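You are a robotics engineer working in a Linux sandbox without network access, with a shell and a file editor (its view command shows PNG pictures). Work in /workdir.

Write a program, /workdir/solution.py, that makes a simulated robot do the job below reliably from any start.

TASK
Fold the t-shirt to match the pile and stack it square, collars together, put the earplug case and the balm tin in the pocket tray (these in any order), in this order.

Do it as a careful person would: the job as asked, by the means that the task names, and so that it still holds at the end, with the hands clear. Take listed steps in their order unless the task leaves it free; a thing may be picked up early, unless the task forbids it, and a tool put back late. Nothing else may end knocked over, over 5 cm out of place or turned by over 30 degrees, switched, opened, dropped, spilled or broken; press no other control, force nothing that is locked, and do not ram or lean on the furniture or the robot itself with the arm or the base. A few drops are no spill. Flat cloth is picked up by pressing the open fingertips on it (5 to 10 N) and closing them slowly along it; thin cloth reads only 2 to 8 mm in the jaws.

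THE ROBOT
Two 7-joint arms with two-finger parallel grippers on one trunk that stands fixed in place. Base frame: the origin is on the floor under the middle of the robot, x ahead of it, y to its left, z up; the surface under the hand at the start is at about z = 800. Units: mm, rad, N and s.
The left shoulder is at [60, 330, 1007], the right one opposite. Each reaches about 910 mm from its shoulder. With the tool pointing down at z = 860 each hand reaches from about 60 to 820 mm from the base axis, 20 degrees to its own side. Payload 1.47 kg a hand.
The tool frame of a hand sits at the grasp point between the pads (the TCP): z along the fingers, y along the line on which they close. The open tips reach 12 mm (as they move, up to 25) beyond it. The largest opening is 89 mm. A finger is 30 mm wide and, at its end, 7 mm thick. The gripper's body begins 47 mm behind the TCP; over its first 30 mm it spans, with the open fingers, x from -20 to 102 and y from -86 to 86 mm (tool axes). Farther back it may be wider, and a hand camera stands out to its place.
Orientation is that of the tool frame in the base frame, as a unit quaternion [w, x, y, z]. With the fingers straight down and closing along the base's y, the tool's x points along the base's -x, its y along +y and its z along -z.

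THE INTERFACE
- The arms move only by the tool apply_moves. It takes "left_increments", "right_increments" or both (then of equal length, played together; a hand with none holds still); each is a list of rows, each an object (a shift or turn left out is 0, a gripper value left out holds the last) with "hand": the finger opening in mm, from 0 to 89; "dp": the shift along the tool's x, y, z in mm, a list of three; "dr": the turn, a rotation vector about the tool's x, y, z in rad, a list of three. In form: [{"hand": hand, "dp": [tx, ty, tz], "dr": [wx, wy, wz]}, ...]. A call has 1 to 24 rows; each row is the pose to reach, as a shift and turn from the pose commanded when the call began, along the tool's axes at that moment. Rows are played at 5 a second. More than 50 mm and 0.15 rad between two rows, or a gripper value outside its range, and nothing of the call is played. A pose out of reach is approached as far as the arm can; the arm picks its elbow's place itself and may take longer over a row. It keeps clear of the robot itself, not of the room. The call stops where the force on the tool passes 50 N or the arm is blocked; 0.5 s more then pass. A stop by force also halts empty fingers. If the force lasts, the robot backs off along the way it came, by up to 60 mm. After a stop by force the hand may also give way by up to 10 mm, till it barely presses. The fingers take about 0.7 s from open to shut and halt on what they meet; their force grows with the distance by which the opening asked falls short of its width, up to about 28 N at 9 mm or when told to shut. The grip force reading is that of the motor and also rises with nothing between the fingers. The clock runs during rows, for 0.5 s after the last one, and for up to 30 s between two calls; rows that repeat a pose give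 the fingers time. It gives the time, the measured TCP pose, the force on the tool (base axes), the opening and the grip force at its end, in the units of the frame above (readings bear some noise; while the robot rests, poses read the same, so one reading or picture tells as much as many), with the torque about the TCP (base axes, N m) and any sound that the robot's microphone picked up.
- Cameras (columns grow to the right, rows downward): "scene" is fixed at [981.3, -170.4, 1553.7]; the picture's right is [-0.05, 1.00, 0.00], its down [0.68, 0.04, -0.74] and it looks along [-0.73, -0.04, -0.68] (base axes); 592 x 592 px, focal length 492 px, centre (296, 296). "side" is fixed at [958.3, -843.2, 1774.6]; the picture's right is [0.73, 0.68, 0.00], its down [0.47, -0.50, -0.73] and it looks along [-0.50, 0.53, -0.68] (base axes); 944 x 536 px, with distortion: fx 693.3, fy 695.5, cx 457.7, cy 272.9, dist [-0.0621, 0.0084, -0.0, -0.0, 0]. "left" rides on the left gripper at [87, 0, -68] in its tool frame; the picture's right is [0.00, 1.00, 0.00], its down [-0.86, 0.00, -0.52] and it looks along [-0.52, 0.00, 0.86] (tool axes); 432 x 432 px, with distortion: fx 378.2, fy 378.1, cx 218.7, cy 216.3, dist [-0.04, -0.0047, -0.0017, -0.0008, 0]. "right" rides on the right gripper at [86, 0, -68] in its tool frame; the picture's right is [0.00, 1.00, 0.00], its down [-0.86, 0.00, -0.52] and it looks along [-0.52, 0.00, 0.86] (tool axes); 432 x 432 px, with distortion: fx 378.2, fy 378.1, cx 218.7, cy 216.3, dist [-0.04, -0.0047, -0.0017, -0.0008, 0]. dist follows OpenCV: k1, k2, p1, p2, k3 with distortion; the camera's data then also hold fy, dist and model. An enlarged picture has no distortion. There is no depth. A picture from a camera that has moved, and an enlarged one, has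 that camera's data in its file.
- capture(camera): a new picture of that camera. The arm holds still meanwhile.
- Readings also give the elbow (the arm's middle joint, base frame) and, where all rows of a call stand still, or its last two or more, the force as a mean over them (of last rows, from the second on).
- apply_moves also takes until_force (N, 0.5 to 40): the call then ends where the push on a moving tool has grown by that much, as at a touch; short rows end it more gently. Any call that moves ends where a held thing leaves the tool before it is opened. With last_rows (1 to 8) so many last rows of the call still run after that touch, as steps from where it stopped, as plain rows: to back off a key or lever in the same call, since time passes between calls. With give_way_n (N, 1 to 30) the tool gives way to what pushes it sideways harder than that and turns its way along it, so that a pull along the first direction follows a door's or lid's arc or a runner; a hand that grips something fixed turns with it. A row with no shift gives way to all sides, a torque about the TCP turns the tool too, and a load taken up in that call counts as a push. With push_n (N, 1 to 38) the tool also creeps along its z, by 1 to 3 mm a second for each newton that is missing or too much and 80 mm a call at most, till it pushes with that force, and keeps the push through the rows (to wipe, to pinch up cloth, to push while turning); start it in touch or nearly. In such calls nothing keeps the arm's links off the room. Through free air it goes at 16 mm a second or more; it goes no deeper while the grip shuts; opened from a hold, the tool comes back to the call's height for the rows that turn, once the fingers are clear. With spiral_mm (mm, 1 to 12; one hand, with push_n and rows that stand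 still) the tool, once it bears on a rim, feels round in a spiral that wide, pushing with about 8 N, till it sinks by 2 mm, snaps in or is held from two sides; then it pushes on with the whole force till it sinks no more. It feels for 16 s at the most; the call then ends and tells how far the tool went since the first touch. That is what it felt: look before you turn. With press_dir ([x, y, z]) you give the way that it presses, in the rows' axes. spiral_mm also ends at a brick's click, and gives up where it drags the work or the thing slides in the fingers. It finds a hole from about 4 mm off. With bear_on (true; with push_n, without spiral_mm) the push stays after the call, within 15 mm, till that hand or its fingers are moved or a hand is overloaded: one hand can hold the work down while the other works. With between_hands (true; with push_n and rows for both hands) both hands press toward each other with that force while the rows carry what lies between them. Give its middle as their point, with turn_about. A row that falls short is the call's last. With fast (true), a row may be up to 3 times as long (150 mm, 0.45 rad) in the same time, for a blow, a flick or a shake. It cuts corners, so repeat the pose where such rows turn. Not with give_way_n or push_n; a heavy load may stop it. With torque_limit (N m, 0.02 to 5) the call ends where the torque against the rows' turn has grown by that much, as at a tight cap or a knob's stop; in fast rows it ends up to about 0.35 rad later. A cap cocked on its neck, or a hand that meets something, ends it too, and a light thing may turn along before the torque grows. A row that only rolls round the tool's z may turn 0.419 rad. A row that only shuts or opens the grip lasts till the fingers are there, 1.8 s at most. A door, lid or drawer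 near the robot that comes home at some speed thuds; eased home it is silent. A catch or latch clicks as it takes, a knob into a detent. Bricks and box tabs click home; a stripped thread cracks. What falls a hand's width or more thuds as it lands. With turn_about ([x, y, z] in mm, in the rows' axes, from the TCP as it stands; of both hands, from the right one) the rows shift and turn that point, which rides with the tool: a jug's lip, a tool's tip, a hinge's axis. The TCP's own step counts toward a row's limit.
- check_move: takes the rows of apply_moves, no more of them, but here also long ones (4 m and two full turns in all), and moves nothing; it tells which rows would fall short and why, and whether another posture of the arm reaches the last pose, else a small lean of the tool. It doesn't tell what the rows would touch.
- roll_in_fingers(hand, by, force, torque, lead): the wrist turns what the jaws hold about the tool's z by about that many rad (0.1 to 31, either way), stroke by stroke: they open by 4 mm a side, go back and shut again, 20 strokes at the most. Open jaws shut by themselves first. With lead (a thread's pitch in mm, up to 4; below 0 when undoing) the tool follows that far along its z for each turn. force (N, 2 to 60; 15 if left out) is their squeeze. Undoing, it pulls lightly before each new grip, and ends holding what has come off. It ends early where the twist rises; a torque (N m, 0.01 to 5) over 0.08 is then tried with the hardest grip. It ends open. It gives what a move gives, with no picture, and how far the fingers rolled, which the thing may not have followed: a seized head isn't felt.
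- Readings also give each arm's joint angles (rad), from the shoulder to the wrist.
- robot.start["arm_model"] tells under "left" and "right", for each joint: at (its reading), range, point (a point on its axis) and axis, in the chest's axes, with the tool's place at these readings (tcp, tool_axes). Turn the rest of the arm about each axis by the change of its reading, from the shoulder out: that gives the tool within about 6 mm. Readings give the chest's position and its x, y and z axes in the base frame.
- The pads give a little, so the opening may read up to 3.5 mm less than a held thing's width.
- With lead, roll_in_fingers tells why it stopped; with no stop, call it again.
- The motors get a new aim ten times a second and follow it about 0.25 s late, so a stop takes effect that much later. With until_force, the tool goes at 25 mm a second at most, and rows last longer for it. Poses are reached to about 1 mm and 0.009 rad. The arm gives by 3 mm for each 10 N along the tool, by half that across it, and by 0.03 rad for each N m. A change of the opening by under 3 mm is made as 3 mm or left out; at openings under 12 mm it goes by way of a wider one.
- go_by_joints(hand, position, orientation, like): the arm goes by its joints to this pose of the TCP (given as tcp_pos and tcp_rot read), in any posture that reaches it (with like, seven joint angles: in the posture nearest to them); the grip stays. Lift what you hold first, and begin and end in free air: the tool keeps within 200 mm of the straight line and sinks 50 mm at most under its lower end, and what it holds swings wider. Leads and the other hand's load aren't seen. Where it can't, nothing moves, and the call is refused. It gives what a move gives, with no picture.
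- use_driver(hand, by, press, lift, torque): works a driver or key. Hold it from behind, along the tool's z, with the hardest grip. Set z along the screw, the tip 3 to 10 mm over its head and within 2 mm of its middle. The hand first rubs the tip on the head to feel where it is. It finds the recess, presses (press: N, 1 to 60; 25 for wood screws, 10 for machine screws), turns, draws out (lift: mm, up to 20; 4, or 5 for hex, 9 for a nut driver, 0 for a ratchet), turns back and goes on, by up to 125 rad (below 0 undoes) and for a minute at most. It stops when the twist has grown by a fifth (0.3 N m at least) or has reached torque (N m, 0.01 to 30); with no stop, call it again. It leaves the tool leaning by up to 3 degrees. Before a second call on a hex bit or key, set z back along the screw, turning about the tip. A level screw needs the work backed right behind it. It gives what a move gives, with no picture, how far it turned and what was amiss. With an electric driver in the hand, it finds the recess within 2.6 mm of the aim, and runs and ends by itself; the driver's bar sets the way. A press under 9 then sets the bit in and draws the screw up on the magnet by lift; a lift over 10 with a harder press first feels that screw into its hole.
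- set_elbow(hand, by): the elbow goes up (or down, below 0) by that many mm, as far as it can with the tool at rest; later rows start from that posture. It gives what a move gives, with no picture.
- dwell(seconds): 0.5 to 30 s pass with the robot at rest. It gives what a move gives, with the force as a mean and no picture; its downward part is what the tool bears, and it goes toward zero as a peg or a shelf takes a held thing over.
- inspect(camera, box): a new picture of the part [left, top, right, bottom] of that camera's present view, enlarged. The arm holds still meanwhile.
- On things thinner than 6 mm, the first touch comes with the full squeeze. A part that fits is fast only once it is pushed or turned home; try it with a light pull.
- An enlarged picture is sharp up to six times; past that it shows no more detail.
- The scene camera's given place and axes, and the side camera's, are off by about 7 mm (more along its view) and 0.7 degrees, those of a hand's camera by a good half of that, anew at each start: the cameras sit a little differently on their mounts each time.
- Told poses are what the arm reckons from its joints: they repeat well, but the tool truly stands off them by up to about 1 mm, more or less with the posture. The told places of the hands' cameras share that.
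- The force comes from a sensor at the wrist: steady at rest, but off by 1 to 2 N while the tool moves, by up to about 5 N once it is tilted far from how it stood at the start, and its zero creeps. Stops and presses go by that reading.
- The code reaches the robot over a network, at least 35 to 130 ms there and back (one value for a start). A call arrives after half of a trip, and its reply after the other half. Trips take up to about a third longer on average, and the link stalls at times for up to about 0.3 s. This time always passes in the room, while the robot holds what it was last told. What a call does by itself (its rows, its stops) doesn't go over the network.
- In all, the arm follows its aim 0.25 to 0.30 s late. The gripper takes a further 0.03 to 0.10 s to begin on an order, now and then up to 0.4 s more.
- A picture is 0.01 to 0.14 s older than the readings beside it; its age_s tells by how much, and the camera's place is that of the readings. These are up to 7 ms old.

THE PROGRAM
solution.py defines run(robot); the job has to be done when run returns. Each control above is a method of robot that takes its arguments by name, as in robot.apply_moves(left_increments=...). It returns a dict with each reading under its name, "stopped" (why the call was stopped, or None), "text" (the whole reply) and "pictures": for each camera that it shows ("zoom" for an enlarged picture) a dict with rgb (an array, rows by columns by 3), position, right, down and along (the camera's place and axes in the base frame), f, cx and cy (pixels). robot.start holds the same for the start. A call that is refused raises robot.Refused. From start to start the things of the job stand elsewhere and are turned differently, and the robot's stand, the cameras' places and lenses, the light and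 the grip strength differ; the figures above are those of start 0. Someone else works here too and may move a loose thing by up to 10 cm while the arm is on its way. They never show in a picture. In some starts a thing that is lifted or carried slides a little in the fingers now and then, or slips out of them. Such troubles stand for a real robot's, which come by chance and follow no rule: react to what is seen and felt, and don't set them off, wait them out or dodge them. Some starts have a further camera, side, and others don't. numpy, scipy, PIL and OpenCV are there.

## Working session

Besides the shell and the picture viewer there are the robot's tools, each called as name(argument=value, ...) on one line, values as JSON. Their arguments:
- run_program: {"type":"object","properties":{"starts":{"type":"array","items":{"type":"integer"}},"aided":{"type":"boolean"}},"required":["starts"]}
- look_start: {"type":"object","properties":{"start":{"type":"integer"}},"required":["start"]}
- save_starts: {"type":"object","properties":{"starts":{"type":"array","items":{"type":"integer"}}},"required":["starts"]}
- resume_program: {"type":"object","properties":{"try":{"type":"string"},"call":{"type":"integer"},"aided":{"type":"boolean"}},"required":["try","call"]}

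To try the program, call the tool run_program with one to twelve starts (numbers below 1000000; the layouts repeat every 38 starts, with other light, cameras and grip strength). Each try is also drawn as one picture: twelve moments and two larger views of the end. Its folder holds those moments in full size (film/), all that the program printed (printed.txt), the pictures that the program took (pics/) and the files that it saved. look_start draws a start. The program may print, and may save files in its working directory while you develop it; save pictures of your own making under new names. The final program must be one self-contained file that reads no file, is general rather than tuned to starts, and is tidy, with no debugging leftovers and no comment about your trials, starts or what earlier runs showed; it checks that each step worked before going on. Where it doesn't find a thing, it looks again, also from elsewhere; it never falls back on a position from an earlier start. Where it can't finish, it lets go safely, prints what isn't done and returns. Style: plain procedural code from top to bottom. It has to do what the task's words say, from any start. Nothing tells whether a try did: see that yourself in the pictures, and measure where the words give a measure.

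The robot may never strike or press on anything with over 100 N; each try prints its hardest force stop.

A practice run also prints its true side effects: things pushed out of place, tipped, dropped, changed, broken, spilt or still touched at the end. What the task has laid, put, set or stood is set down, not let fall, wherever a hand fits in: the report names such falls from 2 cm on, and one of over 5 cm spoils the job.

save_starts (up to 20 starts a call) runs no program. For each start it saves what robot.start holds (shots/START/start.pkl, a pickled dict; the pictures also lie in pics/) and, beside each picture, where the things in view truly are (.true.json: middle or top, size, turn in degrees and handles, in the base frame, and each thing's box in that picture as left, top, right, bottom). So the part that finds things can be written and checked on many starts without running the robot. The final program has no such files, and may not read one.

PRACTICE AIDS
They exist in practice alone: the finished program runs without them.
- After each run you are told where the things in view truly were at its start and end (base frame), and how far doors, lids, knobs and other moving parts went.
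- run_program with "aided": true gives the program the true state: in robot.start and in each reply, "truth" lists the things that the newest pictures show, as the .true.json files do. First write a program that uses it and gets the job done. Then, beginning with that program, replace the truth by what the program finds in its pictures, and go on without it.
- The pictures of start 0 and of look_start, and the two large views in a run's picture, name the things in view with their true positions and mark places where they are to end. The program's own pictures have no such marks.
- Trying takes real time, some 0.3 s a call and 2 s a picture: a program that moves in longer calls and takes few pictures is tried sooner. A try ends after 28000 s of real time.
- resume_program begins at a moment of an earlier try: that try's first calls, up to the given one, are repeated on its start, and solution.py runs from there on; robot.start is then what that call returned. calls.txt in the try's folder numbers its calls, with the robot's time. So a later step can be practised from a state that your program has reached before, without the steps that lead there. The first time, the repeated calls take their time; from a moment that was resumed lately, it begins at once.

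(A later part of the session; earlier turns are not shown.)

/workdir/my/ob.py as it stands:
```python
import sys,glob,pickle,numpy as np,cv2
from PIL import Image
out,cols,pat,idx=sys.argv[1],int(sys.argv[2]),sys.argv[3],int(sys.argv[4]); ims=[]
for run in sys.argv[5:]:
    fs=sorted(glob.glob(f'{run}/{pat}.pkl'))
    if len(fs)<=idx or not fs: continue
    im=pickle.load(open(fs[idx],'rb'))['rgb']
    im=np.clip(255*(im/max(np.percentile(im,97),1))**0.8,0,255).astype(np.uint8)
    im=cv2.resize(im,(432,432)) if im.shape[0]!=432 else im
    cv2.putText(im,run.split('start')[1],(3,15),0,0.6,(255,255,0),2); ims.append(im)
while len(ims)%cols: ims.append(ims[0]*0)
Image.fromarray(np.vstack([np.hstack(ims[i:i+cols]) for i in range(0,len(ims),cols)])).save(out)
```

run_program(starts=[76,77,78,80,81,82,83,84,85,86,87,103], aided=true)

```text
start 76: the program ran to its end; ended at 239 s after 112 calls; force stops 0; side effects: crew pile was pushed out of place; picture: runs/019_start76/film.png
truly, at the start (base frame, mm): blue crew t-shirt middle [480.0, -499.0, 845.0], its own corners (two of the hem, then the upper outer ends) [[373.0, -510.0, 808.0], [492.0, -492.0, 801.0], [379.0, -567.0, 801.0], [406.0, -442.0, 801.0]], the middle of its top edge [609.0, -528.0, 803.0], 11% lying open; earplug case middle [461.0, 128.0, 810.0], turned -61.0 degrees; pocket tray top [355.0, 95.0, 804.0], turned -97.0 degrees; balm tin middle [456.0, 17.0, 810.0], turned -90.0 degrees; pocket tray middle [355.0, 95.0, 812.0], turned -97.0 degrees; drill driver chuck middle [737.0, -40.0, 1007.0], turned to -0.0 degrees (shut 0.0, open 360.0)
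truly, at the end (base frame, mm): blue crew t-shirt middle [502.0, -317.0, 851.0], its own corners (two of the hem, then the upper outer ends) [[636.0, -249.0, 841.0], [581.0, -309.0, 841.0], [540.0, -291.0, 840.0], [582.0, -337.0, 853.0]], the middle of its top edge [693.0, -312.0, 841.0], 32% lying open; earplug case middle [461.0, 128.0, 810.0], turned -61.0 degrees; pocket tray top [355.0, 95.0, 804.0], turned -97.0 degrees; balm tin middle [456.0, 17.0, 810.0], turned -90.0 degrees; pocket tray middle [355.0, 95.0, 812.0], turned -97.0 degrees; folded crew t-shirt middle [531.0, -367.0, 809.0], turned -90.0 degrees; folded crew t-shirt middle [534.0, -313.0, 829.0], turned -88.0 degrees; drill driver chuck middle [737.0, -40.0, 1007.0], turned to -0.0 degrees (shut 0.0, open 360.0); arbor press ram middle [875.0, -780.0, 990.0], slid to -0.0 (shut 0.0, open 40.0); fluted dowel middle [875.0, -780.0, 882.0], slid to 0.0 (shut 0.0, open 25.0)
truly, parts that move: drill driver chuck turns from 0 (shut) to 360 (open) degrees: -0 at the start, -0 to -0 on the way, -0 at the end; glue gun trigger slides from 0 (shut) to 12 (open) mm: -0 at the start, -0 to -0 on the way, -0 at the end; glue gun switch turns from -8 (shut) to 8 (open) degrees: -8 at the start, -8 to -8 on the way, -8 at the end; fluted dowel slides from 0 (shut) to 25 (open) mm: 0 at the start, 0 to 0 on the way, 0 at the end; drill driver trigger slides from 0 (shut) to 8 (open) mm: -0 at the start, -0 to -0 on the way, -0 at the end; drill driver battery release button slides from 0 (shut) to 4 (open) mm: -0 at the start, -0 to -0 on the way, -0 at the end; drill driver direction switch slides from 0 (shut) to 8 (open) mm: 0 at the start, 0 to 0 on the way, 0 at the end; arbor press ram slides from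 0 (shut) to 40 (open) mm: -0 at the start, -0 to -0 on the way, -0 at the end

start 77: the program ran to its end; ended at 271 s after 125 calls; force stops 0; side effects: crew pile was pushed out of place; picture: runs/019_start77/film.png
truly, at the start (base frame, mm): blue crew t-shirt middle [462.0, -534.0, 845.0], its own corners (two of the hem, then the upper outer ends) [[354.0, -541.0, 808.0], [473.0, -527.0, 801.0], [358.0, -598.0, 801.0], [390.0, -473.0, 801.0]], the middle of its top edge [589.0, -567.0, 803.0], 12% lying open; earplug case middle [458.0, 48.0, 810.0], turned -88.0 degrees; pocket tray top [370.0, 14.0, 804.0], turned -88.0 degrees; balm tin middle [483.0, -41.0, 810.0], turned -97.0 degrees; pocket tray middle [370.0, 14.0, 812.0], turned -88.0 degrees; drill driver chuck middle [737.0, -90.0, 1007.0], turned to -0.0 degrees (shut 0.0, open 360.0)
truly, at the end (base frame, mm): blue crew t-shirt middle [509.0, -314.0, 851.0], its own corners (two of the hem, then the upper outer ends) [[651.0, -255.0, 841.0], [634.0, -314.0, 841.0], [551.0, -284.0, 840.0], [582.0, -334.0, 851.0]], the middle of its top edge [691.0, -314.0, 841.0], 29% lying open; earplug case middle [458.0, 48.0, 810.0], turned -88.0 degrees; pocket tray top [370.0, 14.0, 804.0], turned -88.0 degrees; balm tin middle [483.0, -41.0, 810.0], turned -97.0 degrees; pocket tray middle [370.0, 14.0, 812.0], turned -88.0 degrees; drill driver chuck middle [737.0, -90.0, 1007.0], turned to -0.0 degrees (shut 0.0, open 360.0); folded crew t-shirt middle [531.0, -313.0, 829.0], turned -88.0 degrees
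truly, parts that move: drill driver chuck turns from 0 (shut) to 360 (open) degrees: -0 at the start, -0 to -0 on the way, -0 at the end; glue gun trigger slides from 0 (shut) to 12 (open) mm: -0 at the start, -0 to -0 on the way, -0 at the end; glue gun switch turns from -8 (shut) to 8 (open) degrees: -8 at the start, -8 to -8 on the way, -8 at the end; fluted dowel slides from 0 (shut) to 25 (open) mm: 0 at the start, 0 to 0 on the way, 0 at the end; drill driver trigger slides from 0 (shut) to 8 (open) mm: -0 at the start, -0 to -0 on the way, -0 at the end; drill driver battery release button slides from 0 (shut) to 4 (open) mm: -0 at the start, -0 to -0 on the way, -0 at the end; drill driver direction switch slides from 0 (shut) to 8 (open) mm: 0 at the start, 0 to 0 on the way, 0 at the end; arbor press ram slides from 0 (shut) to 40 (open) mm: -0 at the start, -0 to -0 on the way, -0 at the end

start 78: the program ran to its end; ended at 231 s after 112 calls; force stops 0; side effects: crew pile was pushed out of place; picture: runs/019_start78/film.png
truly, at the start (base frame, mm): blue crew t-shirt middle [347.0, -491.0, 845.0], its own corners (two of the hem, then the upper outer ends) [[240.0, -500.0, 808.0], [359.0, -485.0, 801.0], [244.0, -556.0, 802.0], [275.0, -432.0, 801.0]], the middle of its top edge [475.0, -524.0, 803.0], 11% lying open; earplug case middle [455.0, 133.0, 810.0], turned -73.0 degrees; pocket tray top [316.0, 116.0, 804.0], turned -84.0 degrees; balm tin middle [427.0, 25.0, 810.0], turned -95.0 degrees; pocket tray middle [316.0, 116.0, 812.0], turned -84.0 degrees; drill driver chuck middle [687.0, -40.0, 1007.0], turned to -0.0 degrees (shut 0.0, open 360.0)
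truly, at the end (base frame, mm): blue crew t-shirt middle [471.0, -318.0, 851.0], its own corners (two of the hem, then the upper outer ends) [[560.0, -274.0, 846.0], [501.0, -317.0, 845.0], [535.0, -286.0, 840.0], [570.0, -321.0, 852.0]], the middle of its top edge [680.0, -285.0, 841.0], 34% lying open; earplug case middle [455.0, 133.0, 810.0], turned -73.0 degrees; pocket tray top [316.0, 116.0, 804.0], turned -84.0 degrees; balm tin middle [427.0, 25.0, 810.0], turned -95.0 degrees; pocket tray middle [316.0, 116.0, 812.0], turned -84.0 degrees; folded crew t-shirt middle [518.0, -301.0, 829.0], turned -82.0 degrees; folded crew t-shirt middle [522.0, -302.0, 809.0], turned -83.0 degrees; drill driver chuck middle [687.0, -40.0, 1007.0], turned to -0.0 degrees (shut 0.0, open 360.0); arbor press ram middle [825.0, -780.0, 990.0], slid to -0.0 (shut 0.0, open 40.0); fluted dowel middle [825.0, -780.0, 882.0], slid to 0.0 (shut 0.0, open 25.0); dowel joint block middle [825.0, -780.0, 850.0], turned -90.0 degrees; drill driver trigger middle [782.0, -40.0, 959.0], slid to -0.0 (shut 0.0, open 8.0)
truly, parts that move: drill driver chuck turns from 0 (shut) to 360 (open) degrees: -0 at the start, -0 to -0 on the way, -0 at the end; glue gun trigger slides from 0 (shut) to 12 (open) mm: -0 at the start, -0 to -0 on the way, -0 at the end; glue gun switch turns from -8 (shut) to 8 (open) degrees: -8 at the start, -8 to -8 on the way, -8 at the end; fluted dowel slides from 0 (shut) to 25 (open) mm: 0 at the start, 0 to 0 on the way, 0 at the end; drill driver trigger slides from 0 (shut) to 8 (open) mm: -0 at the start, -0 to -0 on the way, -0 at the end; drill driver battery release button slides from 0 (shut) to 4 (open) mm: -0 at the start, -0 to -0 on the way,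 -0 at the end; drill driver direction switch slides from 0 (shut) to 8 (open) mm: 0 at the start, 0 to 0 on the way, 0 at the end; arbor press ram slides from 0 (shut) to 40 (open) mm: -0 at the start, -0 to -0 on the way, -0 at the end

start 80: the program ran to its end; ended at 249 s after 115 calls; force stops 0; side effects: crew pile was pushed out of place; picture: runs/019_start80/film.png
truly, at the start (base frame, mm): blue crew t-shirt middle [438.0, -509.0, 845.0], its own corners (two of the hem, then the upper outer ends) [[331.0, -518.0, 808.0], [450.0, -503.0, 801.0], [335.0, -573.0, 802.0], [366.0, -450.0, 801.0]], the middle of its top edge [566.0, -542.0, 803.0], 11% lying open; earplug case middle [560.0, 136.0, 810.0], turned -92.0 degrees; pocket tray top [423.0, 128.0, 804.0], turned -79.0 degrees; balm tin middle [545.0, 31.0, 810.0], turned -116.0 degrees; pocket tray middle [423.0, 128.0, 812.0], turned -79.0 degrees; drill driver chuck middle [787.0, -40.0, 1007.0], turned to -0.0 degrees (shut 0.0, open 360.0)
truly, at the end (base frame, mm): blue crew t-shirt middle [520.0, -248.0, 852.0], its own corners (two of the hem, then the upper outer ends) [[656.0, -174.0, 844.0], [619.0, -269.0, 847.0], [572.0, -210.0, 840.0], [597.0, -271.0, 855.0]], the middle of its top edge [707.0, -263.0, 841.0], 30% lying open; earplug case middle [560.0, 136.0, 810.0], turned -92.0 degrees; pocket tray top [423.0, 128.0, 804.0], turned -79.0 degrees; balm tin middle [545.0, 31.0, 810.0], turned -116.0 degrees; pocket tray middle [423.0, 128.0, 812.0], turned -79.0 degrees; folded crew t-shirt middle [547.0, -280.0, 809.0], turned -96.0 degrees; folded crew t-shirt middle [547.0, -248.0, 829.0], turned -93.0 degrees; drill driver chuck middle [787.0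, -40.0, 1007.0], turned to -0.0 degrees (shut 0.0, open 360.0)
truly, parts that move: drill driver chuck turns from 0 (shut) to 360 (open) degrees: -0 at the start, -0 to -0 on the way, -0 at the end; drill driver battery release button slides from 0 (shut) to 4 (open) mm: -0 at the start, -0 to -0 on the way, -0 at the end; drill driver trigger slides from 0 (shut) to 8 (open) mm: -0 at the start, -0 to -0 on the way, -0 at the end; drill driver direction switch slides from 0 (shut) to 8 (open) mm: 0 at the start, 0 to 0 on the way, 0 at the end; fluted dowel slides from 0 (shut) to 25 (open) mm: 0 at the start, 0 to 0 on the way, 0 at the end; arbor press ram slides from 0 (shut) to 40 (open) mm: -0 at the start, -0 to -0 on the way, -0 at the end

start 81: the program ran to its end; ended at 235 s after 105 calls; force stops 0; side effects: crew pile was pushed out of place; picture: runs/019_start81/film.png
truly, at the start (base frame, mm): blue crew t-shirt middle [501.0, -472.0, 845.0], its own corners (two of the hem, then the upper outer ends) [[395.0, -491.0, 808.0], [512.0, -464.0, 801.0], [405.0, -546.0, 801.0], [423.0, -420.0, 801.0]], the middle of its top edge [631.0, -491.0, 803.0], 12% lying open; earplug case middle [525.0, 161.0, 810.0], turned -68.0 degrees; pocket tray top [398.0, 164.0, 804.0], turned -106.0 degrees; balm tin middle [526.0, 74.0, 810.0], turned -64.0 degrees; pocket tray middle [398.0, 164.0, 812.0], turned -106.0 degrees; drill driver chuck middle [787.0, 10.0, 1007.0], turned to -0.0 degrees (shut 0.0, open 360.0)
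truly, at the end (base frame, mm): blue crew t-shirt middle [498.0, -314.0, 852.0], its own corners (two of the hem, then the upper outer ends) [[614.0, -298.0, 841.0], [625.0, -357.0, 840.0], [530.0, -259.0, 840.0], [577.0, -339.0, 853.0]], the middle of its top edge [689.0, -339.0, 841.0], 30% lying open; earplug case middle [525.0, 161.0, 810.0], turned -68.0 degrees; pocket tray top [398.0, 164.0, 804.0], turned -106.0 degrees; balm tin middle [526.0, 74.0, 810.0], turned -64.0 degrees; pocket tray middle [398.0, 164.0, 812.0], turned -106.0 degrees; folded crew t-shirt middle [532.0, -321.0, 829.0], turned -91.0 degrees; folded crew t-shirt middle [537.0, -332.0, 809.0], turned -94.0 degrees; drill driver chuck middle [787.0, 10.0, 1007.0], turned to -0.0 degrees (shut 0.0, open 360.0)
truly, parts that move: drill driver chuck turns from 0 (shut) to 360 (open) degrees: -0 at the start, -0 to -0 on the way, -0 at the end; drill driver trigger slides from 0 (shut) to 8 (open) mm: -0 at the start, -0 to -0 on the way, -0 at the end; drill driver battery release button slides from 0 (shut) to 4 (open) mm: -0 at the start, -0 to -0 on the way, -0 at the end; drill driver direction switch slides from 0 (shut) to 8 (open) mm: 0 at the start, 0 to 0 on the way, 0 at the end; arbor press ram slides from 0 (shut) to 40 (open) mm: -0 at the start, -0 to -0 on the way, -0 at the end; fluted dowel slides from 0 (shut) to 25 (open) mm: 0 at the start, 0 to 0 on the way, 0 at the end

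start 82: the program ran to its end; ended at 267 s after 124 calls; force stops 0; side effects: crew pile was pushed out of place; picture: runs/019_start82/film.png
truly, at the start (base frame, mm): blue crew t-shirt middle [449.0, -580.0, 845.0], its own corners (two of the hem, then the upper outer ends) [[341.0, -582.0, 808.0], [461.0, -574.0, 801.0], [342.0, -639.0, 801.0], [380.0, -516.0, 801.0]], the middle of its top edge [574.0, -620.0, 803.0], 12% lying open; earplug case middle [480.0, 40.0, 810.0], turned -64.0 degrees; pocket tray top [368.0, -1.0, 804.0], turned -76.0 degrees; balm tin middle [511.0, -108.0, 810.0], turned -71.0 degrees; pocket tray middle [368.0, -1.0, 812.0], turned -76.0 degrees
truly, at the end (base frame, mm): blue crew t-shirt middle [444.0, -357.0, 848.0], its own corners (two of the hem, then the upper outer ends) [[375.0, -422.0, 842.0], [424.0, -310.0, 841.0], [538.0, -365.0, 843.0], [560.0, -370.0, 847.0]], the middle of its top edge [664.0, -369.0, 844.0], 34% lying open; earplug case middle [480.0, 40.0, 810.0], turned -64.0 degrees; pocket tray top [368.0, -1.0, 804.0], turned -76.0 degrees; balm tin middle [511.0, -108.0, 810.0], turned -71.0 degrees; pocket tray middle [368.0, -1.0, 812.0], turned -76.0 degrees; drill driver chuck middle [737.0, -140.0, 1007.0], turned to -0.0 degrees (shut 0.0, open 360.0); folded crew t-shirt middle [518.0, -337.0, 829.0], turned -91.0 degrees
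truly, parts that move: drill driver chuck turns from 0 (shut) to 360 (open) degrees: -0 at the start, -0 to -0 on the way, -0 at the end; drill driver trigger slides from 0 (shut) to 8 (open) mm: -0 at the start, -0 to -0 on the way, -0 at the end; drill driver battery release button slides from 0 (shut) to 4 (open) mm: -0 at the start, -0 to -0 on the way, -0 at the end; drill driver direction switch slides from 0 (shut) to 8 (open) mm: 0 at the start, 0 to 0 on the way, 0 at the end

start 83: the program ran to its end; ended at 234 s after 113 calls; force stops 0; side effects: crew pile was pushed out of place; picture: runs/019_start83/film.png
truly, at the start (base frame, mm): blue crew t-shirt middle [476.0, -537.0, 845.0], its own corners (two of the hem, then the upper outer ends) [[368.0, -543.0, 808.0], [487.0, -531.0, 801.0], [371.0, -600.0, 801.0], [405.0, -476.0, 801.0]], the middle of its top edge [602.0, -573.0, 803.0], 11% lying open; earplug case middle [533.0, 87.0, 810.0], turned -85.0 degrees; pocket tray top [411.0, 33.0, 804.0], turned -119.0 degrees; balm tin middle [526.0, -60.0, 810.0], turned -95.0 degrees; pocket tray middle [411.0, 33.0, 812.0], turned -119.0 degrees; drill driver chuck middle [787.0, -90.0, 1007.0], turned to -0.0 degrees (shut 0.0, open 360.0); drill driver trigger middle [882.0, -90.0, 959.0], slid to -0.0 (shut 0.0, open 8.0)
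truly, at the end (base frame, mm): blue crew t-shirt middle [501.0, -319.0, 850.0], its own corners (two of the hem, then the upper outer ends) [[637.0, -255.0, 841.0], [604.0, -344.0, 841.0], [526.0, -304.0, 840.0], [575.0, -312.0, 849.0]], the middle of its top edge [688.0, -311.0, 841.0], 31% lying open; earplug case middle [533.0, 87.0, 810.0], turned -85.0 degrees; pocket tray top [411.0, 33.0, 804.0], turned -119.0 degrees; balm tin middle [526.0, -60.0, 810.0], turned -95.0 degrees; pocket tray middle [411.0, 33.0, 812.0], turned -119.0 degrees; folded crew t-shirt middle [531.0, -312.0, 829.0], turned -87.0 degrees; folded crew t-shirt middle [537.0, -318.0, 809.0], turned -90.0 degrees
truly, parts that move: drill driver chuck turns from 0 (shut) to 360 (open) degrees: -0 at the start, -0 to -0 on the way, -0 at the end; drill driver trigger slides from 0 (shut) to 8 (open) mm: -0 at the start, -0 to -0 on the way, -0 at the end; glue gun trigger slides from 0 (shut) to 12 (open) mm: -0 at the start, -0 to -0 on the way, -0 at the end; glue gun switch turns from -8 (shut) to 8 (open) degrees: -8 at the start, -8 to -8 on the way, -8 at the end; fluted dowel slides from 0 (shut) to 25 (open) mm: 0 at the start, 0 to 0 on the way, 0 at the end; drill driver battery release button slides from 0 (shut) to 4 (open) mm: -0 at the start, -0 to -0 on the way, -0 at the end; drill driver direction switch slides from 0 (shut) to 8 (open) mm: 0 at the start, 0 to 0 on the way, 0 at the end; arbor press ram slides from 0 (shut) to 40 (open) mm: -0 at the start, -0 to -0 on the way, -0 at the end

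start 84: the program ran to its end; ended at 235 s after 119 calls; force stops 0; side effects: crew pile was pushed out of place; picture: runs/019_start84/film.png
truly, at the start (base frame, mm): blue crew t-shirt middle [562.0, -657.0, 845.0], its own corners (two of the hem, then the upper outer ends) [[456.0, -671.0, 808.0], [573.0, -649.0, 801.0], [463.0, -728.0, 801.0], [486.0, -602.0, 801.0]], the middle of its top edge [691.0, -681.0, 803.0], 12% lying open; earplug case middle [593.0, -25.0, 810.0], turned -117.0 degrees; pocket tray top [479.0, -67.0, 804.0], turned -96.0 degrees; balm tin middle [596.0, -161.0, 810.0], turned -68.0 degrees
truly, at the end (base frame, mm): blue crew t-shirt middle [501.0, -361.0, 851.0], its own corners (two of the hem, then the upper outer ends) [[652.0, -303.0, 841.0], [617.0, -410.0, 841.0], [523.0, -383.0, 840.0], [574.0, -353.0, 841.0]], the middle of its top edge [678.0, -358.0, 841.0], 31% lying open; earplug case middle [593.0, -25.0, 810.0], turned -117.0 degrees; pocket tray top [479.0, -67.0, 804.0], turned -96.0 degrees; balm tin middle [596.0, -161.0, 810.0], turned -68.0 degrees; folded crew t-shirt middle [531.0, -355.0, 829.0], turned -90.0 degrees; folded crew t-shirt middle [537.0, -364.0, 809.0], turned -93.0 degrees; pocket tray middle [479.0, -67.0, 812.0], turned -96.0 degrees
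truly, parts that move: drill driver chuck turns from 0 (shut) to 360 (open) degrees: -0 at the start, -0 to -0 on the way, -0 at the end; drill driver battery release button slides from 0 (shut) to 4 (open) mm: -0 at the start, -0 to -0 on the way, -0 at the end; fluted dowel slides from 0 (shut) to 25 (open) mm: 0 at the start, 0 to 0 on the way, 0 at the end; arbor press ram slides from 0 (shut) to 40 (open) mm: -0 at the start, -0 to -0 on the way, -0 at the end

start 85: the program ran to its end; ended at 214 s after 105 calls; force stops 0; side effects: crew pile was pushed out of place; picture: runs/019_start85/film.png
truly, at the start (base frame, mm): blue crew t-shirt middle [536.0, -487.0, 845.0], its own corners (two of the hem, then the upper outer ends) [[428.0, -493.0, 808.0], [547.0, -480.0, 801.0], [431.0, -549.0, 801.0], [464.0, -426.0, 801.0]], the middle of its top edge [662.0, -521.0, 803.0], 11% lying open; earplug case middle [560.0, 103.0, 810.0], turned -61.0 degrees; pocket tray top [441.0, 76.0, 804.0], turned -98.0 degrees; balm tin middle [579.0, -6.0, 810.0], turned -65.0 degrees
truly, at the end (base frame, mm): blue crew t-shirt middle [525.0, -255.0, 854.0], its own corners (two of the hem, then the upper outer ends) [[649.0, -238.0, 841.0], [668.0, -284.0, 841.0], [558.0, -234.0, 840.0], [584.0, -273.0, 845.0]], the middle of its top edge [709.0, -273.0, 847.0], 27% lying open; earplug case middle [560.0, 103.0, 810.0], turned -61.0 degrees; pocket tray top [441.0, 76.0, 804.0], turned -98.0 degrees; balm tin middle [579.0, -6.0, 810.0], turned -65.0 degrees; pocket tray middle [441.0, 76.0, 812.0], turned -98.0 degrees; folded crew t-shirt middle [550.0, -261.0, 829.0], turned -90.0 degrees; folded crew t-shirt middle [556.0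, -272.0, 809.0], turned -92.0 degrees
truly, parts that move: drill driver chuck turns from 0 (shut) to 360 (open) degrees: -0 at the start, -0 to -0 on the way, -0 at the end; drill driver trigger slides from 0 (shut) to 8 (open) mm: -0 at the start, -0 to -0 on the way, -0 at the end; drill driver battery release button slides from 0 (shut) to 4 (open) mm: -0 at the start, -0 to -0 on the way, -0 at the end; drill driver direction switch slides from 0 (shut) to 8 (open) mm: 0 at the start, 0 to 0 on the way, 0 at the end

start 86: the program ran to its end; ended at 217 s after 105 calls; force stops 0; side effects: crew pile was pushed out of place; picture: runs/019_start86/film.png
truly, at the start (base frame, mm): blue crew t-shirt middle [468.0, -648.0, 845.0], its own corners (two of the hem, then the upper outer ends) [[360.0, -654.0, 808.0], [479.0, -641.0, 801.0], [363.0, -711.0, 801.0], [396.0, -587.0, 801.0]], the middle of its top edge [594.0, -682.0, 803.0], 12% lying open; earplug case middle [504.0, -73.0, 810.0], turned -107.0 degrees; pocket tray top [373.0, -54.0, 804.0], turned -78.0 degrees; balm tin middle [506.0, -150.0, 810.0], turned -83.0 degrees; pocket tray middle [373.0, -54.0, 812.0], turned -78.0 degrees
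truly, at the end (base frame, mm): blue crew t-shirt middle [449.0, -370.0, 854.0], its own corners (two of the hem, then the upper outer ends) [[560.0, -354.0, 849.0], [542.0, -392.0, 854.0], [495.0, -341.0, 845.0], [527.0, -394.0, 853.0]], the middle of its top edge [648.0, -374.0, 841.0], 31% lying open; earplug case middle [504.0, -73.0, 810.0], turned -107.0 degrees; pocket tray top [373.0, -54.0, 804.0], turned -78.0 degrees; balm tin middle [506.0, -150.0, 810.0], turned -83.0 degrees; folded crew t-shirt middle [489.0, -364.0, 829.0], turned -91.0 degrees; folded crew t-shirt middle [495.0, -377.0, 809.0], turned -93.0 degrees; pocket tray middle [373.0, -54.0, 812.0], turned -78.0 degrees
truly, parts that move: drill driver chuck turns from 0 (shut) to 360 (open) degrees: -0 at the start, -0 to -0 on the way, -0 at the end; glue gun trigger slides from 0 (shut) to 12 (open) mm: -0 at the start, -0 to -0 on the way, -0 at the end; glue gun switch turns from -8 (shut) to 8 (open) degrees: -8 at the start, -8 to -8 on the way, -8 at the end; fluted dowel slides from 0 (shut) to 25 (open) mm: 0 at the start, 0 to 0 on the way, 0 at the end; drill driver trigger slides from 0 (shut) to 8 (open) mm: -0 at the start, -0 to -0 on the way, -0 at the end; drill driver battery release button slides from 0 (shut) to 4 (open) mm: -0 at the start, -0 to -0 on the way, -0 at the end; drill driver direction switch slides from 0 (shut) to 8 (open) mm: 0 at the start, 0 to 0 on the way, 0 at the end; arbor press ram slides from 0 (shut) to 40 (open) mm: -0 at the start, -0 to -0 on the way, -0 at the end

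start 87: the program ran to its end; ended at 249 s after 119 calls; force stops 0; side effects: crew pile was pushed out of place; picture: runs/019_start87/film.png
truly, at the start (base frame, mm): blue crew t-shirt middle [458.0, -665.0, 845.0], its own corners (two of the hem, then the upper outer ends) [[350.0, -676.0, 808.0], [469.0, -658.0, 801.0], [356.0, -733.0, 801.0], [383.0, -608.0, 801.0]], the middle of its top edge [586.0, -694.0, 803.0], 11% lying open; earplug case middle [520.0, -17.0, 810.0], turned -114.0 degrees; pocket tray top [388.0, -47.0, 804.0], turned -86.0 degrees; balm tin middle [544.0, -158.0, 810.0], turned -115.0 degrees; pocket tray middle [388.0, -47.0, 812.0], turned -86.0 degrees; drill driver chuck middle [787.0, -190.0, 1007.0], turned to -0.0 degrees (shut 0.0, open 360.0)
truly, at the end (base frame, mm): blue crew t-shirt middle [477.0, -366.0, 852.0], its own corners (two of the hem, then the upper outer ends) [[615.0, -318.0, 841.0], [592.0, -405.0, 841.0], [524.0, -351.0, 840.0], [537.0, -372.0, 851.0]], the middle of its top edge [663.0, -376.0, 841.0], 30% lying open; earplug case middle [520.0, -17.0, 810.0], turned -114.0 degrees; pocket tray top [388.0, -47.0, 804.0], turned -86.0 degrees; balm tin middle [544.0, -158.0, 810.0], turned -115.0 degrees; folded crew t-shirt middle [506.0, -370.0, 829.0], turned -90.0 degrees; folded crew t-shirt middle [511.0, -379.0, 809.0], turned -93.0 degrees; pocket tray middle [388.0, -47.0, 812.0], turned -86.0 degrees
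truly, parts that move: drill driver chuck turns from 0 (shut) to 360 (open) degrees: -0 at the start, -0 to -0 on the way, -0 at the end; glue gun trigger slides from 0 (shut) to 12 (open) mm: -0 at the start, -0 to -0 on the way, -0 at the end; glue gun switch turns from -8 (shut) to 8 (open) degrees: -8 at the start, -8 to -8 on the way, -8 at the end; fluted dowel slides from 0 (shut) to 25 (open) mm: 0 at the start, 0 to 0 on the way, 0 at the end; drill driver battery release button slides from 0 (shut) to 4 (open) mm: -0 at the start, -0 to -0 on the way, -0 at the end; drill driver trigger slides from 0 (shut) to 8 (open) mm: -0 at the start, -0 to -0 on the way, -0 at the end; drill driver direction switch slides from 0 (shut) to 8 (open) mm: 0 at the start, 0 to 0 on the way, 0 at the end; arbor press ram slides from 0 (shut) to 40 (open) mm: -0 at the start, -0 to -0 on the way, -0 at the end

start 103: the program ran to its end; ended at 206 s after 101 calls; force stops 0; side effects: crew pile was pushed out of place; picture: runs/019_start103/film.png
truly, at the start (base frame, mm): blue crew t-shirt middle [343.0, -437.0, 845.0], its own corners (two of the hem, then the upper outer ends) [[236.0, -446.0, 808.0], [355.0, -430.0, 801.0], [241.0, -503.0, 801.0], [271.0, -378.0, 801.0]], the middle of its top edge [471.0, -468.0, 803.0], 11% lying open; earplug case middle [448.0, 159.0, 810.0], turned -70.0 degrees; pocket tray top [309.0, 125.0, 804.0], turned -76.0 degrees; balm tin middle [451.0, 77.0, 810.0], turned -78.0 degrees; drill driver chuck middle [687.0, 10.0, 1007.0], turned to -0.0 degrees (shut 0.0, open 360.0); pocket tray middle [309.0, 125.0, 812.0], turned -76.0 degrees
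truly, at the end (base frame, mm): blue crew t-shirt middle [490.0, -287.0, 850.0], its own corners (two of the hem, then the upper outer ends) [[594.0, -235.0, 844.0], [607.0, -316.0, 842.0], [538.0, -263.0, 840.0], [565.0, -294.0, 852.0]], the middle of its top edge [687.0, -271.0, 841.0], 32% lying open; earplug case middle [448.0, 159.0, 810.0], turned -70.0 degrees; pocket tray top [309.0, 125.0, 804.0], turned -76.0 degrees; balm tin middle [451.0, 77.0, 810.0], turned -78.0 degrees; pocket tray middle [309.0, 125.0, 812.0], turned -76.0 degrees; folded crew t-shirt middle [523.0, -281.0, 829.0], turned -82.0 degrees; drill driver chuck middle [687.0, 10.0, 1007.0], turned to -0.0 degrees (shut 0.0, open 360.0); folded crew t-shirt middle [527.0, -282.0, 809.0], turned -85.0 degrees; arbor press ram middle [825.0, -730.0, 990.0], slid to -0.0 (shut 0.0, open 40.0); fluted dowel middle [825.0, -730.0, 882.0], slid to 0.0 (shut 0.0, open 25.0); dowel joint block middle [825.0, -730.0, 850.0], turned -90.0 degrees; drill driver middle [795.0, 10.0, 944.0], turned 90.0 degrees
truly, parts that move: drill driver chuck turns from 0 (shut) to 360 (open) degrees: -0 at the start, -0 to -0 on the way, -0 at the end; glue gun trigger slides from 0 (shut) to 12 (open) mm: -0 at the start, -0 to -0 on the way, -0 at the end; glue gun switch turns from -8 (shut) to 8 (open) degrees: -8 at the start, -8 to -8 on the way, -8 at the end; drill driver battery release button slides from 0 (shut) to 4 (open) mm: -0 at the start, -0 to -0 on the way, -0 at the end; fluted dowel slides from 0 (shut) to 25 (open) mm: 0 at the start, 0 to 0 on the way, 0 at the end; arbor press ram slides from 0 (shut) to 40 (open) mm: -0 at the start, -0 to -0 on the way, -0 at the end
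```

```bash
cd /workdir; python3 my/pk.py my/v.png 4 'p*_jfold_right' 850 runs/019_start{76,77,78,80,81,82,83,84,85,86,87,103}; for k in 76 77 78 80 81 82 83 84 85 86 87 103; do echo "== $k $(grep -h 'top .* far' runs/019_start$k/log.txt | cut -d']' -f2)"; grep -h 'LAID\|FREE\|PATTED\|TROUBLE' runs/019_start$k/log.txt | cut -d']' -f2- | sed 's/array//g; s/own.*gaps/gaps/; s/[ ][ ]*/ /g; s/\.,/,/g; s/\.\]/]/g; s/[()]//g; s/top_z//; s/corners//' ; done
```

```text
== 76  top 352 far 278
 LAID 420 15  895.0  [[ 143, -123, 20], [154, 114, 22], [-186, 141, 33], [-197, -115, 24]] gaps 6.1 6.1
 LAID 450 15  891.0  [[ 128, -158, 8], [154, 114, 21], [-185, 140, 35], [-198, -142, 25]] gaps 5.2 5.5
 LAID 435 15  890.0  [[ 134, -147, 14], [155, 114, 21], [-184, 139, 35], [-201, -142, 23]] gaps 5.2 5.5
 FREE  884.0  [[ 134, -148, 13], [135, 150, 2], [-182, 145, 25], [-201, -142, 22]] gaps 88.7 88.7
== 77  top 340 far 285
 LAID 435 15  888.0  [[ 134, -135, 11], [153, 118, 21], [-175, 138, 17], [-184, -115, 33]] gaps 5.2 6.0
 LAID 450 15  888.0  [[ 138, -136, 11], [153, 118, 19], [-181, 130, 12], [-181, -134, 25]] gaps 4.8 5.6
 LAID 420 15  888.0  [[ 140, -134, 7], [153, 117, 17], [-182, 132, 12], [-194, -111, 34]] gaps 4.8 5.6
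 FREE  883.0  [[ 139, -135, 6], [123, 154, 3], [-178, 132, 18], [-194, -112, 34]] gaps 88.4 88.8
 TROUBLE stopped in row 4 right hand: the held thing left the tool; the commanded pose is now the measured one
== 78  top 365 far 265
 LAID 420 15  889.0  [[ 151, -113, 17], [135, 133, 34], [-193, 139, 17], [-213, -91, 33]] gaps 4.4 4.4
 LAID 435 15  889.0  [[ 139, -142, 16], [134, 135, 33], [-195, 135, 17], [-196, -138, 13]] gaps 4.4 4.4
 LAID 450 15  887.0  [[ 130, -155, 12], [134, 136, 31], [-195, 135, 29], [-200, -144, 11]] gaps 4.1 4.4
 FREE  884.0  [[ 130, -155, 11], [138, 149, 2], [-197, 134, 26], [-200, -145, 11]] gaps 88.7 88.7
== 80  top 355 far 275
 LAID 420 35  892.0  [[147, 117, 29], [-190, 131, 20], [-202, -107, 43], [ 149, -124, 17]] gaps 6.4 7.6
 LAID 435 15  897.0  [[148, 115, 30], [-189, 131, 20], [-200, -118, 33], [ 147, -133, 17]] gaps 6.0 7.1
 LAID 435 0  898.0  [[137, 127, 43], [-188, 131, 19], [-201, -116, 33], [ 138, -144, 11]] gaps 6.0 6.9
 FREE  897.0  [[125, 161, 1], [-187, 138, 27], [-202, -117, 32], [ 137, -145, 9]] gaps 88.8 88.8
== 81  top 351 far 279
 LAID 450 0  890.0  [[149, 117, 35], [-185, 137, 20], [-195, -134, 36], [ 127, -146, 4]] gaps 5.6 5.6
 LAID 435 15  890.0  [[141, 124, 34], [-185, 138, 20], [-204, -123, 28], [ 137, -134, 10]] gaps 5.6 5.6
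 LAID 420 35  890.0  [[142, 124, 34], [-185, 139, 21], [-201, -120, 19], [ 135, -135, 10]] gaps 4.8 4.8
 FREE  880.0  [[145, 141, 15], [-182, 145, 28], [-201, -120, 18], [ 135, -135, 10]] gaps 88.3 88.3
== 82  top 365 far 265
 LAID 420 15  890.0  [[170, -88, 10], [131, 135, 20], [-195, 134, 25], [-195, -143, 0]] gaps 7.3 6.4
 LAID 435 0  883.0  [[ 133, -128, 11], [129, 137, 19], [-194, 135, 28], [-195, -154, -20]] gaps 6.7 5.9
 LAID 450 0  890.0  [[ 125, -140, 9], [129, 136, 18], [-196, 130, 13], [-209, -174, -12]] gaps 6.4 5.3
 FREE  889.0  [[ 125, -141, 7], [130, 143, 2], [-194, 139, 16], [-222, -162, -17]] gaps 88.8 88.8
 TROUBLE stopped in row 4 right hand: the held thing left the tool; the commanded pose is now the measured one
== 83  top 345 far 285
 LAID 435 15  888.0  [[ 119, -139, 11], [155, 111, 7], [-177, 142, 30], [-178, -167, -1]] gaps 6.1 6.5
 FREE  880.0  [[ 119, -140, 11], [132, 159, -5], [-177, 144, 25], [-178, -167, -3]] gaps 88.7 88.7
 PATTED  875.0  [[ 119, -140, 11], [132, 159, -5], [-177, 144, 25], [-177, -164, -10]] gaps 88.7 88.7
== 84  top 344 far 285
 LAID 450 15  888.0  [[ 116, -147, 12], [145, 119, 20], [-181, 141, 38], [-162, -196, -7]] gaps 4.8 7.6
 FREE  886.0  [[ 116, -148, 12], [138, 140, 20], [-179, 146, 34], [-162, -195, -9]] gaps 88.8 88.8
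 PATTED  880.0  [[ 114, -148, 12], [138, 139, 20], [-179, 147, 34], [-180, -171, 9]] gaps 88.8 88.8
== 85  top 347 far 283
 LAID 420 15  907.0  [[ 136, -116, 10], [147, 123, 33], [-179, 139, 27], [-164, -102, 40]] gaps 4.8 6.4
 FREE  903.0  [[ 136, -118, 10], [145, 132, 29], [-177, 141, 22], [-163, -104, 38]] gaps 88.8 88.8
== 86  top 350 far 280
 LAID 435 15  899.0  [[146, 121, 30], [-185, 138, 32], [-173, -142, 7], [ 135, -137, 18]] gaps 5.3 6.0
 FREE  899.0  [[ 135, -138, 18], [140, 136, 23], [-187, 141, 29], [-163, -153, 15]] gaps 88.8 88.8
== 87  top 354 far 276
 LAID 435 15  902.0  [[ 123, -150, 9], [145, 117, 28], [-182, 141, 20], [-172, -149, 1]] gaps 7.0 7.4
 FREE  902.0  [[ 123, -151, 8], [133, 147, 17], [-177, 154, 25], [-172, -149, 1]] gaps 88.9 88.5
 PATTED  893.0  [[ 123, -150, 8], [134, 148, 17], [-176, 155, 25], [-171, -148, 0]] gaps 88.9 88.5
== 103  top 363 far 267
 LAID 435 0  887.0  [[ 138, -146, 9], [152, 119, 14], [-195, 138, 25], [-206, -120, 29]] gaps 6.0 6.4
 FREE  881.0  [[ 138, -147, 8], [135, 148, 16], [-197, 142, 21], [-206, -121, 28]] gaps 88.8 88.8
```

View /workdir/my/v.png

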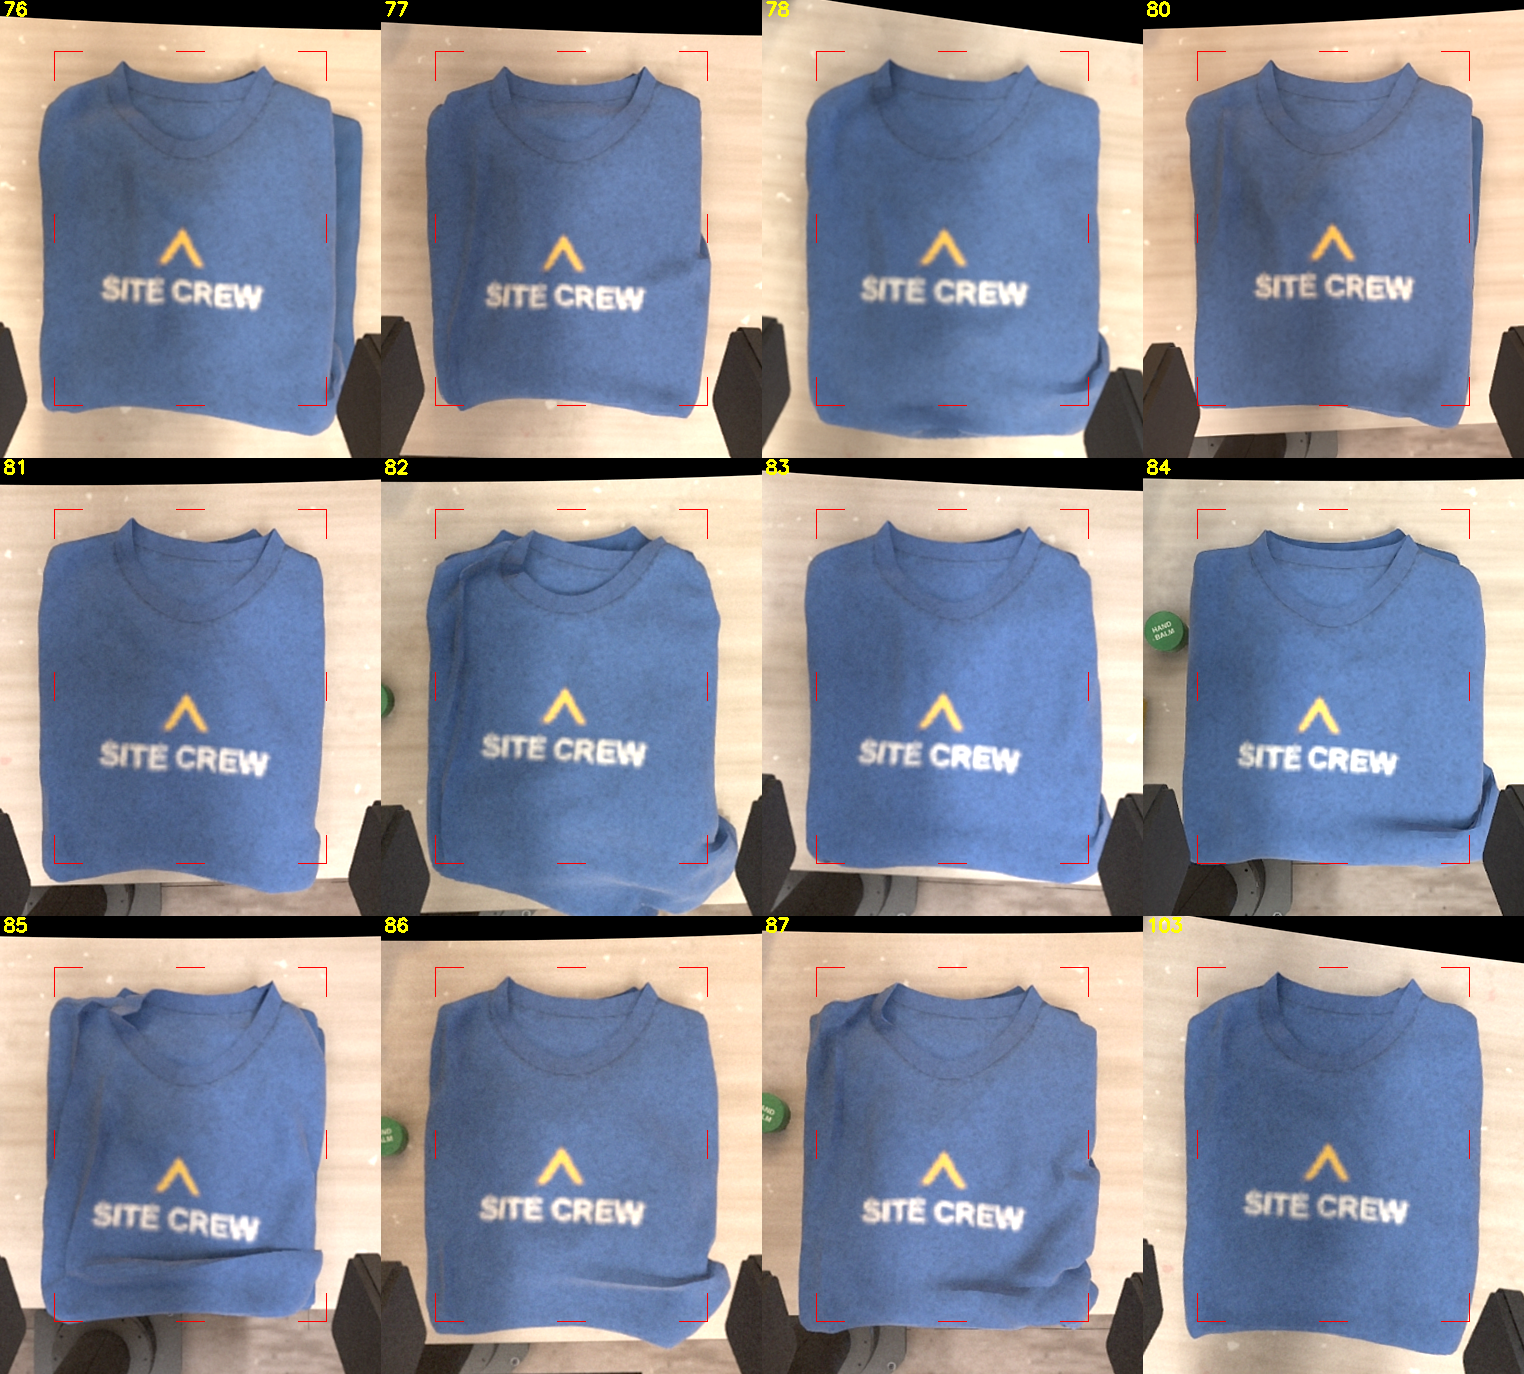

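```bash
cd /workdir; python3 my/ob.py my/v.png 4 'p*_jfold_scene' 0 runs/019_start{76,103,81,83,84,85,86,87}; for k in 76 77 78 80 81 103 82 83 84 85 86 87; do echo "$k $(grep -h 'HANG' runs/019_start$k/log.txt | cut -d']' -f2- | sed 's/array//g; s/[ ][ ]*/ /g; s/\.,/,/g; s/\.\]/]/g; s/[()]//g; s/top_z.*own//')"; done; sed -n '/jfold/,/FREE/p' runs/019_start85/log.txt | grep ' l\[' | cut -c1-200;  sed -n '/jfold/,/FREE/p' runs/019_start103/log.txt | grep ' l\[' | cut -c1-200
```

```text
76  HANG  [[105, 148, 488], [ 86, 169, 179], [24, 95, 84], [ 55, 170, 390]] gaps 6.1 6.4
77  HANG  [[133, 142, 480], [126, 147, 185], [30, 73, 86], [ 50, 163, 393]] gaps 5.2 6.0
78  HANG  [[ 69, 154, 447], [ 82, 175, 204], [27, 92, 84], [ 48, 181, 397]] gaps 4.4 4.8
80  HANG  [[103, 145, 502], [100, 155, 178], [ 38, 109, 82], [ 55, 168, 399]] gaps 6.4 8.0
81  HANG  [[ 97, 130, 450], [116, 113, 208], [12, 68, 80], [ 53, 140, 397]] gaps 5.2 5.6
103  HANG  [[ 91, 133, 466], [ 97, 142, 204], [24, 81, 86], [ 55, 145, 403]] gaps 6.4 6.4
82  HANG  [[ 80, 144, 452], [ 11, 231, 202], [15, 74, 90], [ 49, 173, 399]] gaps 7.6 6.7
83  HANG  [[112, 141, 479], [ 91, 138, 180], [ 7, 82, 90], [ 40, 140, 408]] gaps 6.5 6.5
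84  HANG  [[138, 117, 475], [109, 113, 190], [ 0, 48, 91], [ 54, 129, 389]] gaps 4.8 8.1
85  HANG  [[115, 160, 451], [137, 154, 206], [16, 87, 86], [ 56, 167, 396]] gaps 4.8 6.4
86  HANG  [[ 76, 131, 444], [ 69, 167, 197], [22, 77, 88], [ 46, 153, 394]] gaps 5.3 6.4
87  HANG  [[125, 126, 473], [107, 153, 197], [31, 84, 88], [ 51, 143, 398]] gaps 8.2 8.2
[1879 182.4]     l[ 393. -168.  879.] F[ 0.  0. -0.] g88.4 r[ 654. -174.  877.] F[ 0.  0. -0.] g88.8 
[1894 183.6]     l[ 394. -168.  858.] F[ 0. -0.  1.] g88.8 r[ 654. -175.  857.] F[-0.  0.  2.] g88.8 
[1911 184.4]     l[ 394. -169.  856.] F[0. 0. 3.] g88.8 r[ 654. -174.  856.] F[-0. -0.  4.] g88.8 
[1981 186.9]     l[ 391. -170.  870.] F[ 1. -1.  6.] g5.6 r[ 654. -175.  869.] F[-1. -2.  8.] g6.8 
[2078 190.8]     l[ 400. -157. 1147.] F[ 1.  0. -1.] g4.8 r[ 662. -178. 1156.] F[ 0. -0.  0.] g6.8 
[2136 193.6]     l[ 401. -116. 1397.] F[ 3.  0. -1.] g4.8 r[ 662. -143. 1403.] F[-1. -2.  1.] g6.4 
[2233 198.1]     l[ 401. -400. 1128.] F[ 0.  0. -0.] g4.8 r[ 663. -426. 1134.] F[ 0. -1.  1.] g6.4 
[2343 202.5]     l[ 398. -118.  879.] F[ 1. -1.  1.] g4.8 r[ 662. -139.  883.] F[ 0. -0.  0.] g6.4 
[2386 204.5]     l[389. -79. 958.] F[ 0.  0. -0.] g34.8 r[ 662. -135.  975.] F[ 0.  0. -0.] g35.2 
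[2394 207.4]     l[ 400.  161. 1080.] F[ 0. -0. -0.] g88.8 r[ 610. -362. 1150.] F[ 0.  1. -0.] g35.2 
[2402 210.4]     l[ 400.  161. 1080.] F[ 0.  0. -0.] g88.8 r[ 480. -262. 1177.] F[ 2.  0. -1.] g88.8 
[1802 175.0]     l[ 359. -224.  884.] F[0. 0. 0.] g79.6 r[ 603. -204.  881.] F[ 0. -0.  0.] g80.0 
[1813 176.1]     l[ 359. -224.  862.] F[ 0. -0.  1.] g79.6 r[ 603. -203.  860.] F[1. 0. 2.] g80.0 
[1828 176.9]     l[ 359. -224.  861.] F[0. 0. 3.] g80.0 r[ 603. -203.  859.] F[-0. -0.  5.] g80.5 
[1901 179.3]     l[ 357. -225.  870.] F[1. 2. 8.] g6.9 r[ 604. -203.  868.] F[ 0. -0.  8.] g8.1 
[2000 183.1]     l[ 354. -216. 1148.] F[ 1. -1.  0.] g6.4 r[ 602. -206. 1156.] F[-0. -0. -0.] g7.1 
[2059 185.9]     l[ 349. -173. 1398.] F[3. 0. 0.] g6.4 r[ 597. -170. 1403.] F[-3. -1. -0.] g6.4 
[2149 190.2]     l[ 382. -432. 1137.] F[ 1. -0.  0.] g6.4 r[ 632. -428. 1142.] F[-1.  0. -0.] g6.4 
[2281 194.8]     l[ 347. -163.  879.] F[ 1. -0.  1.] g6.0 r[ 594. -151.  882.] F[-0. -1.  0.] g6.4 
[2328 196.9]     l[ 332. -125.  959.] F[ 0. -0.  1.] g35.2 r[ 594. -146.  974.] F[ 0. -0. -0.] g34.5 
[2335 199.9]     l[ 401.  160. 1080.] F[ 0. -0.  0.] g88.8 r[ 596. -375. 1149.] F[ 0.  0. -0.] g34.5 
[2340 202.8]     l[ 400.  160. 1080.] F[ 0. -0.  0.] g88.8 r[ 454. -287. 1176.] F[-0. -0. -0.] g88.8 
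```

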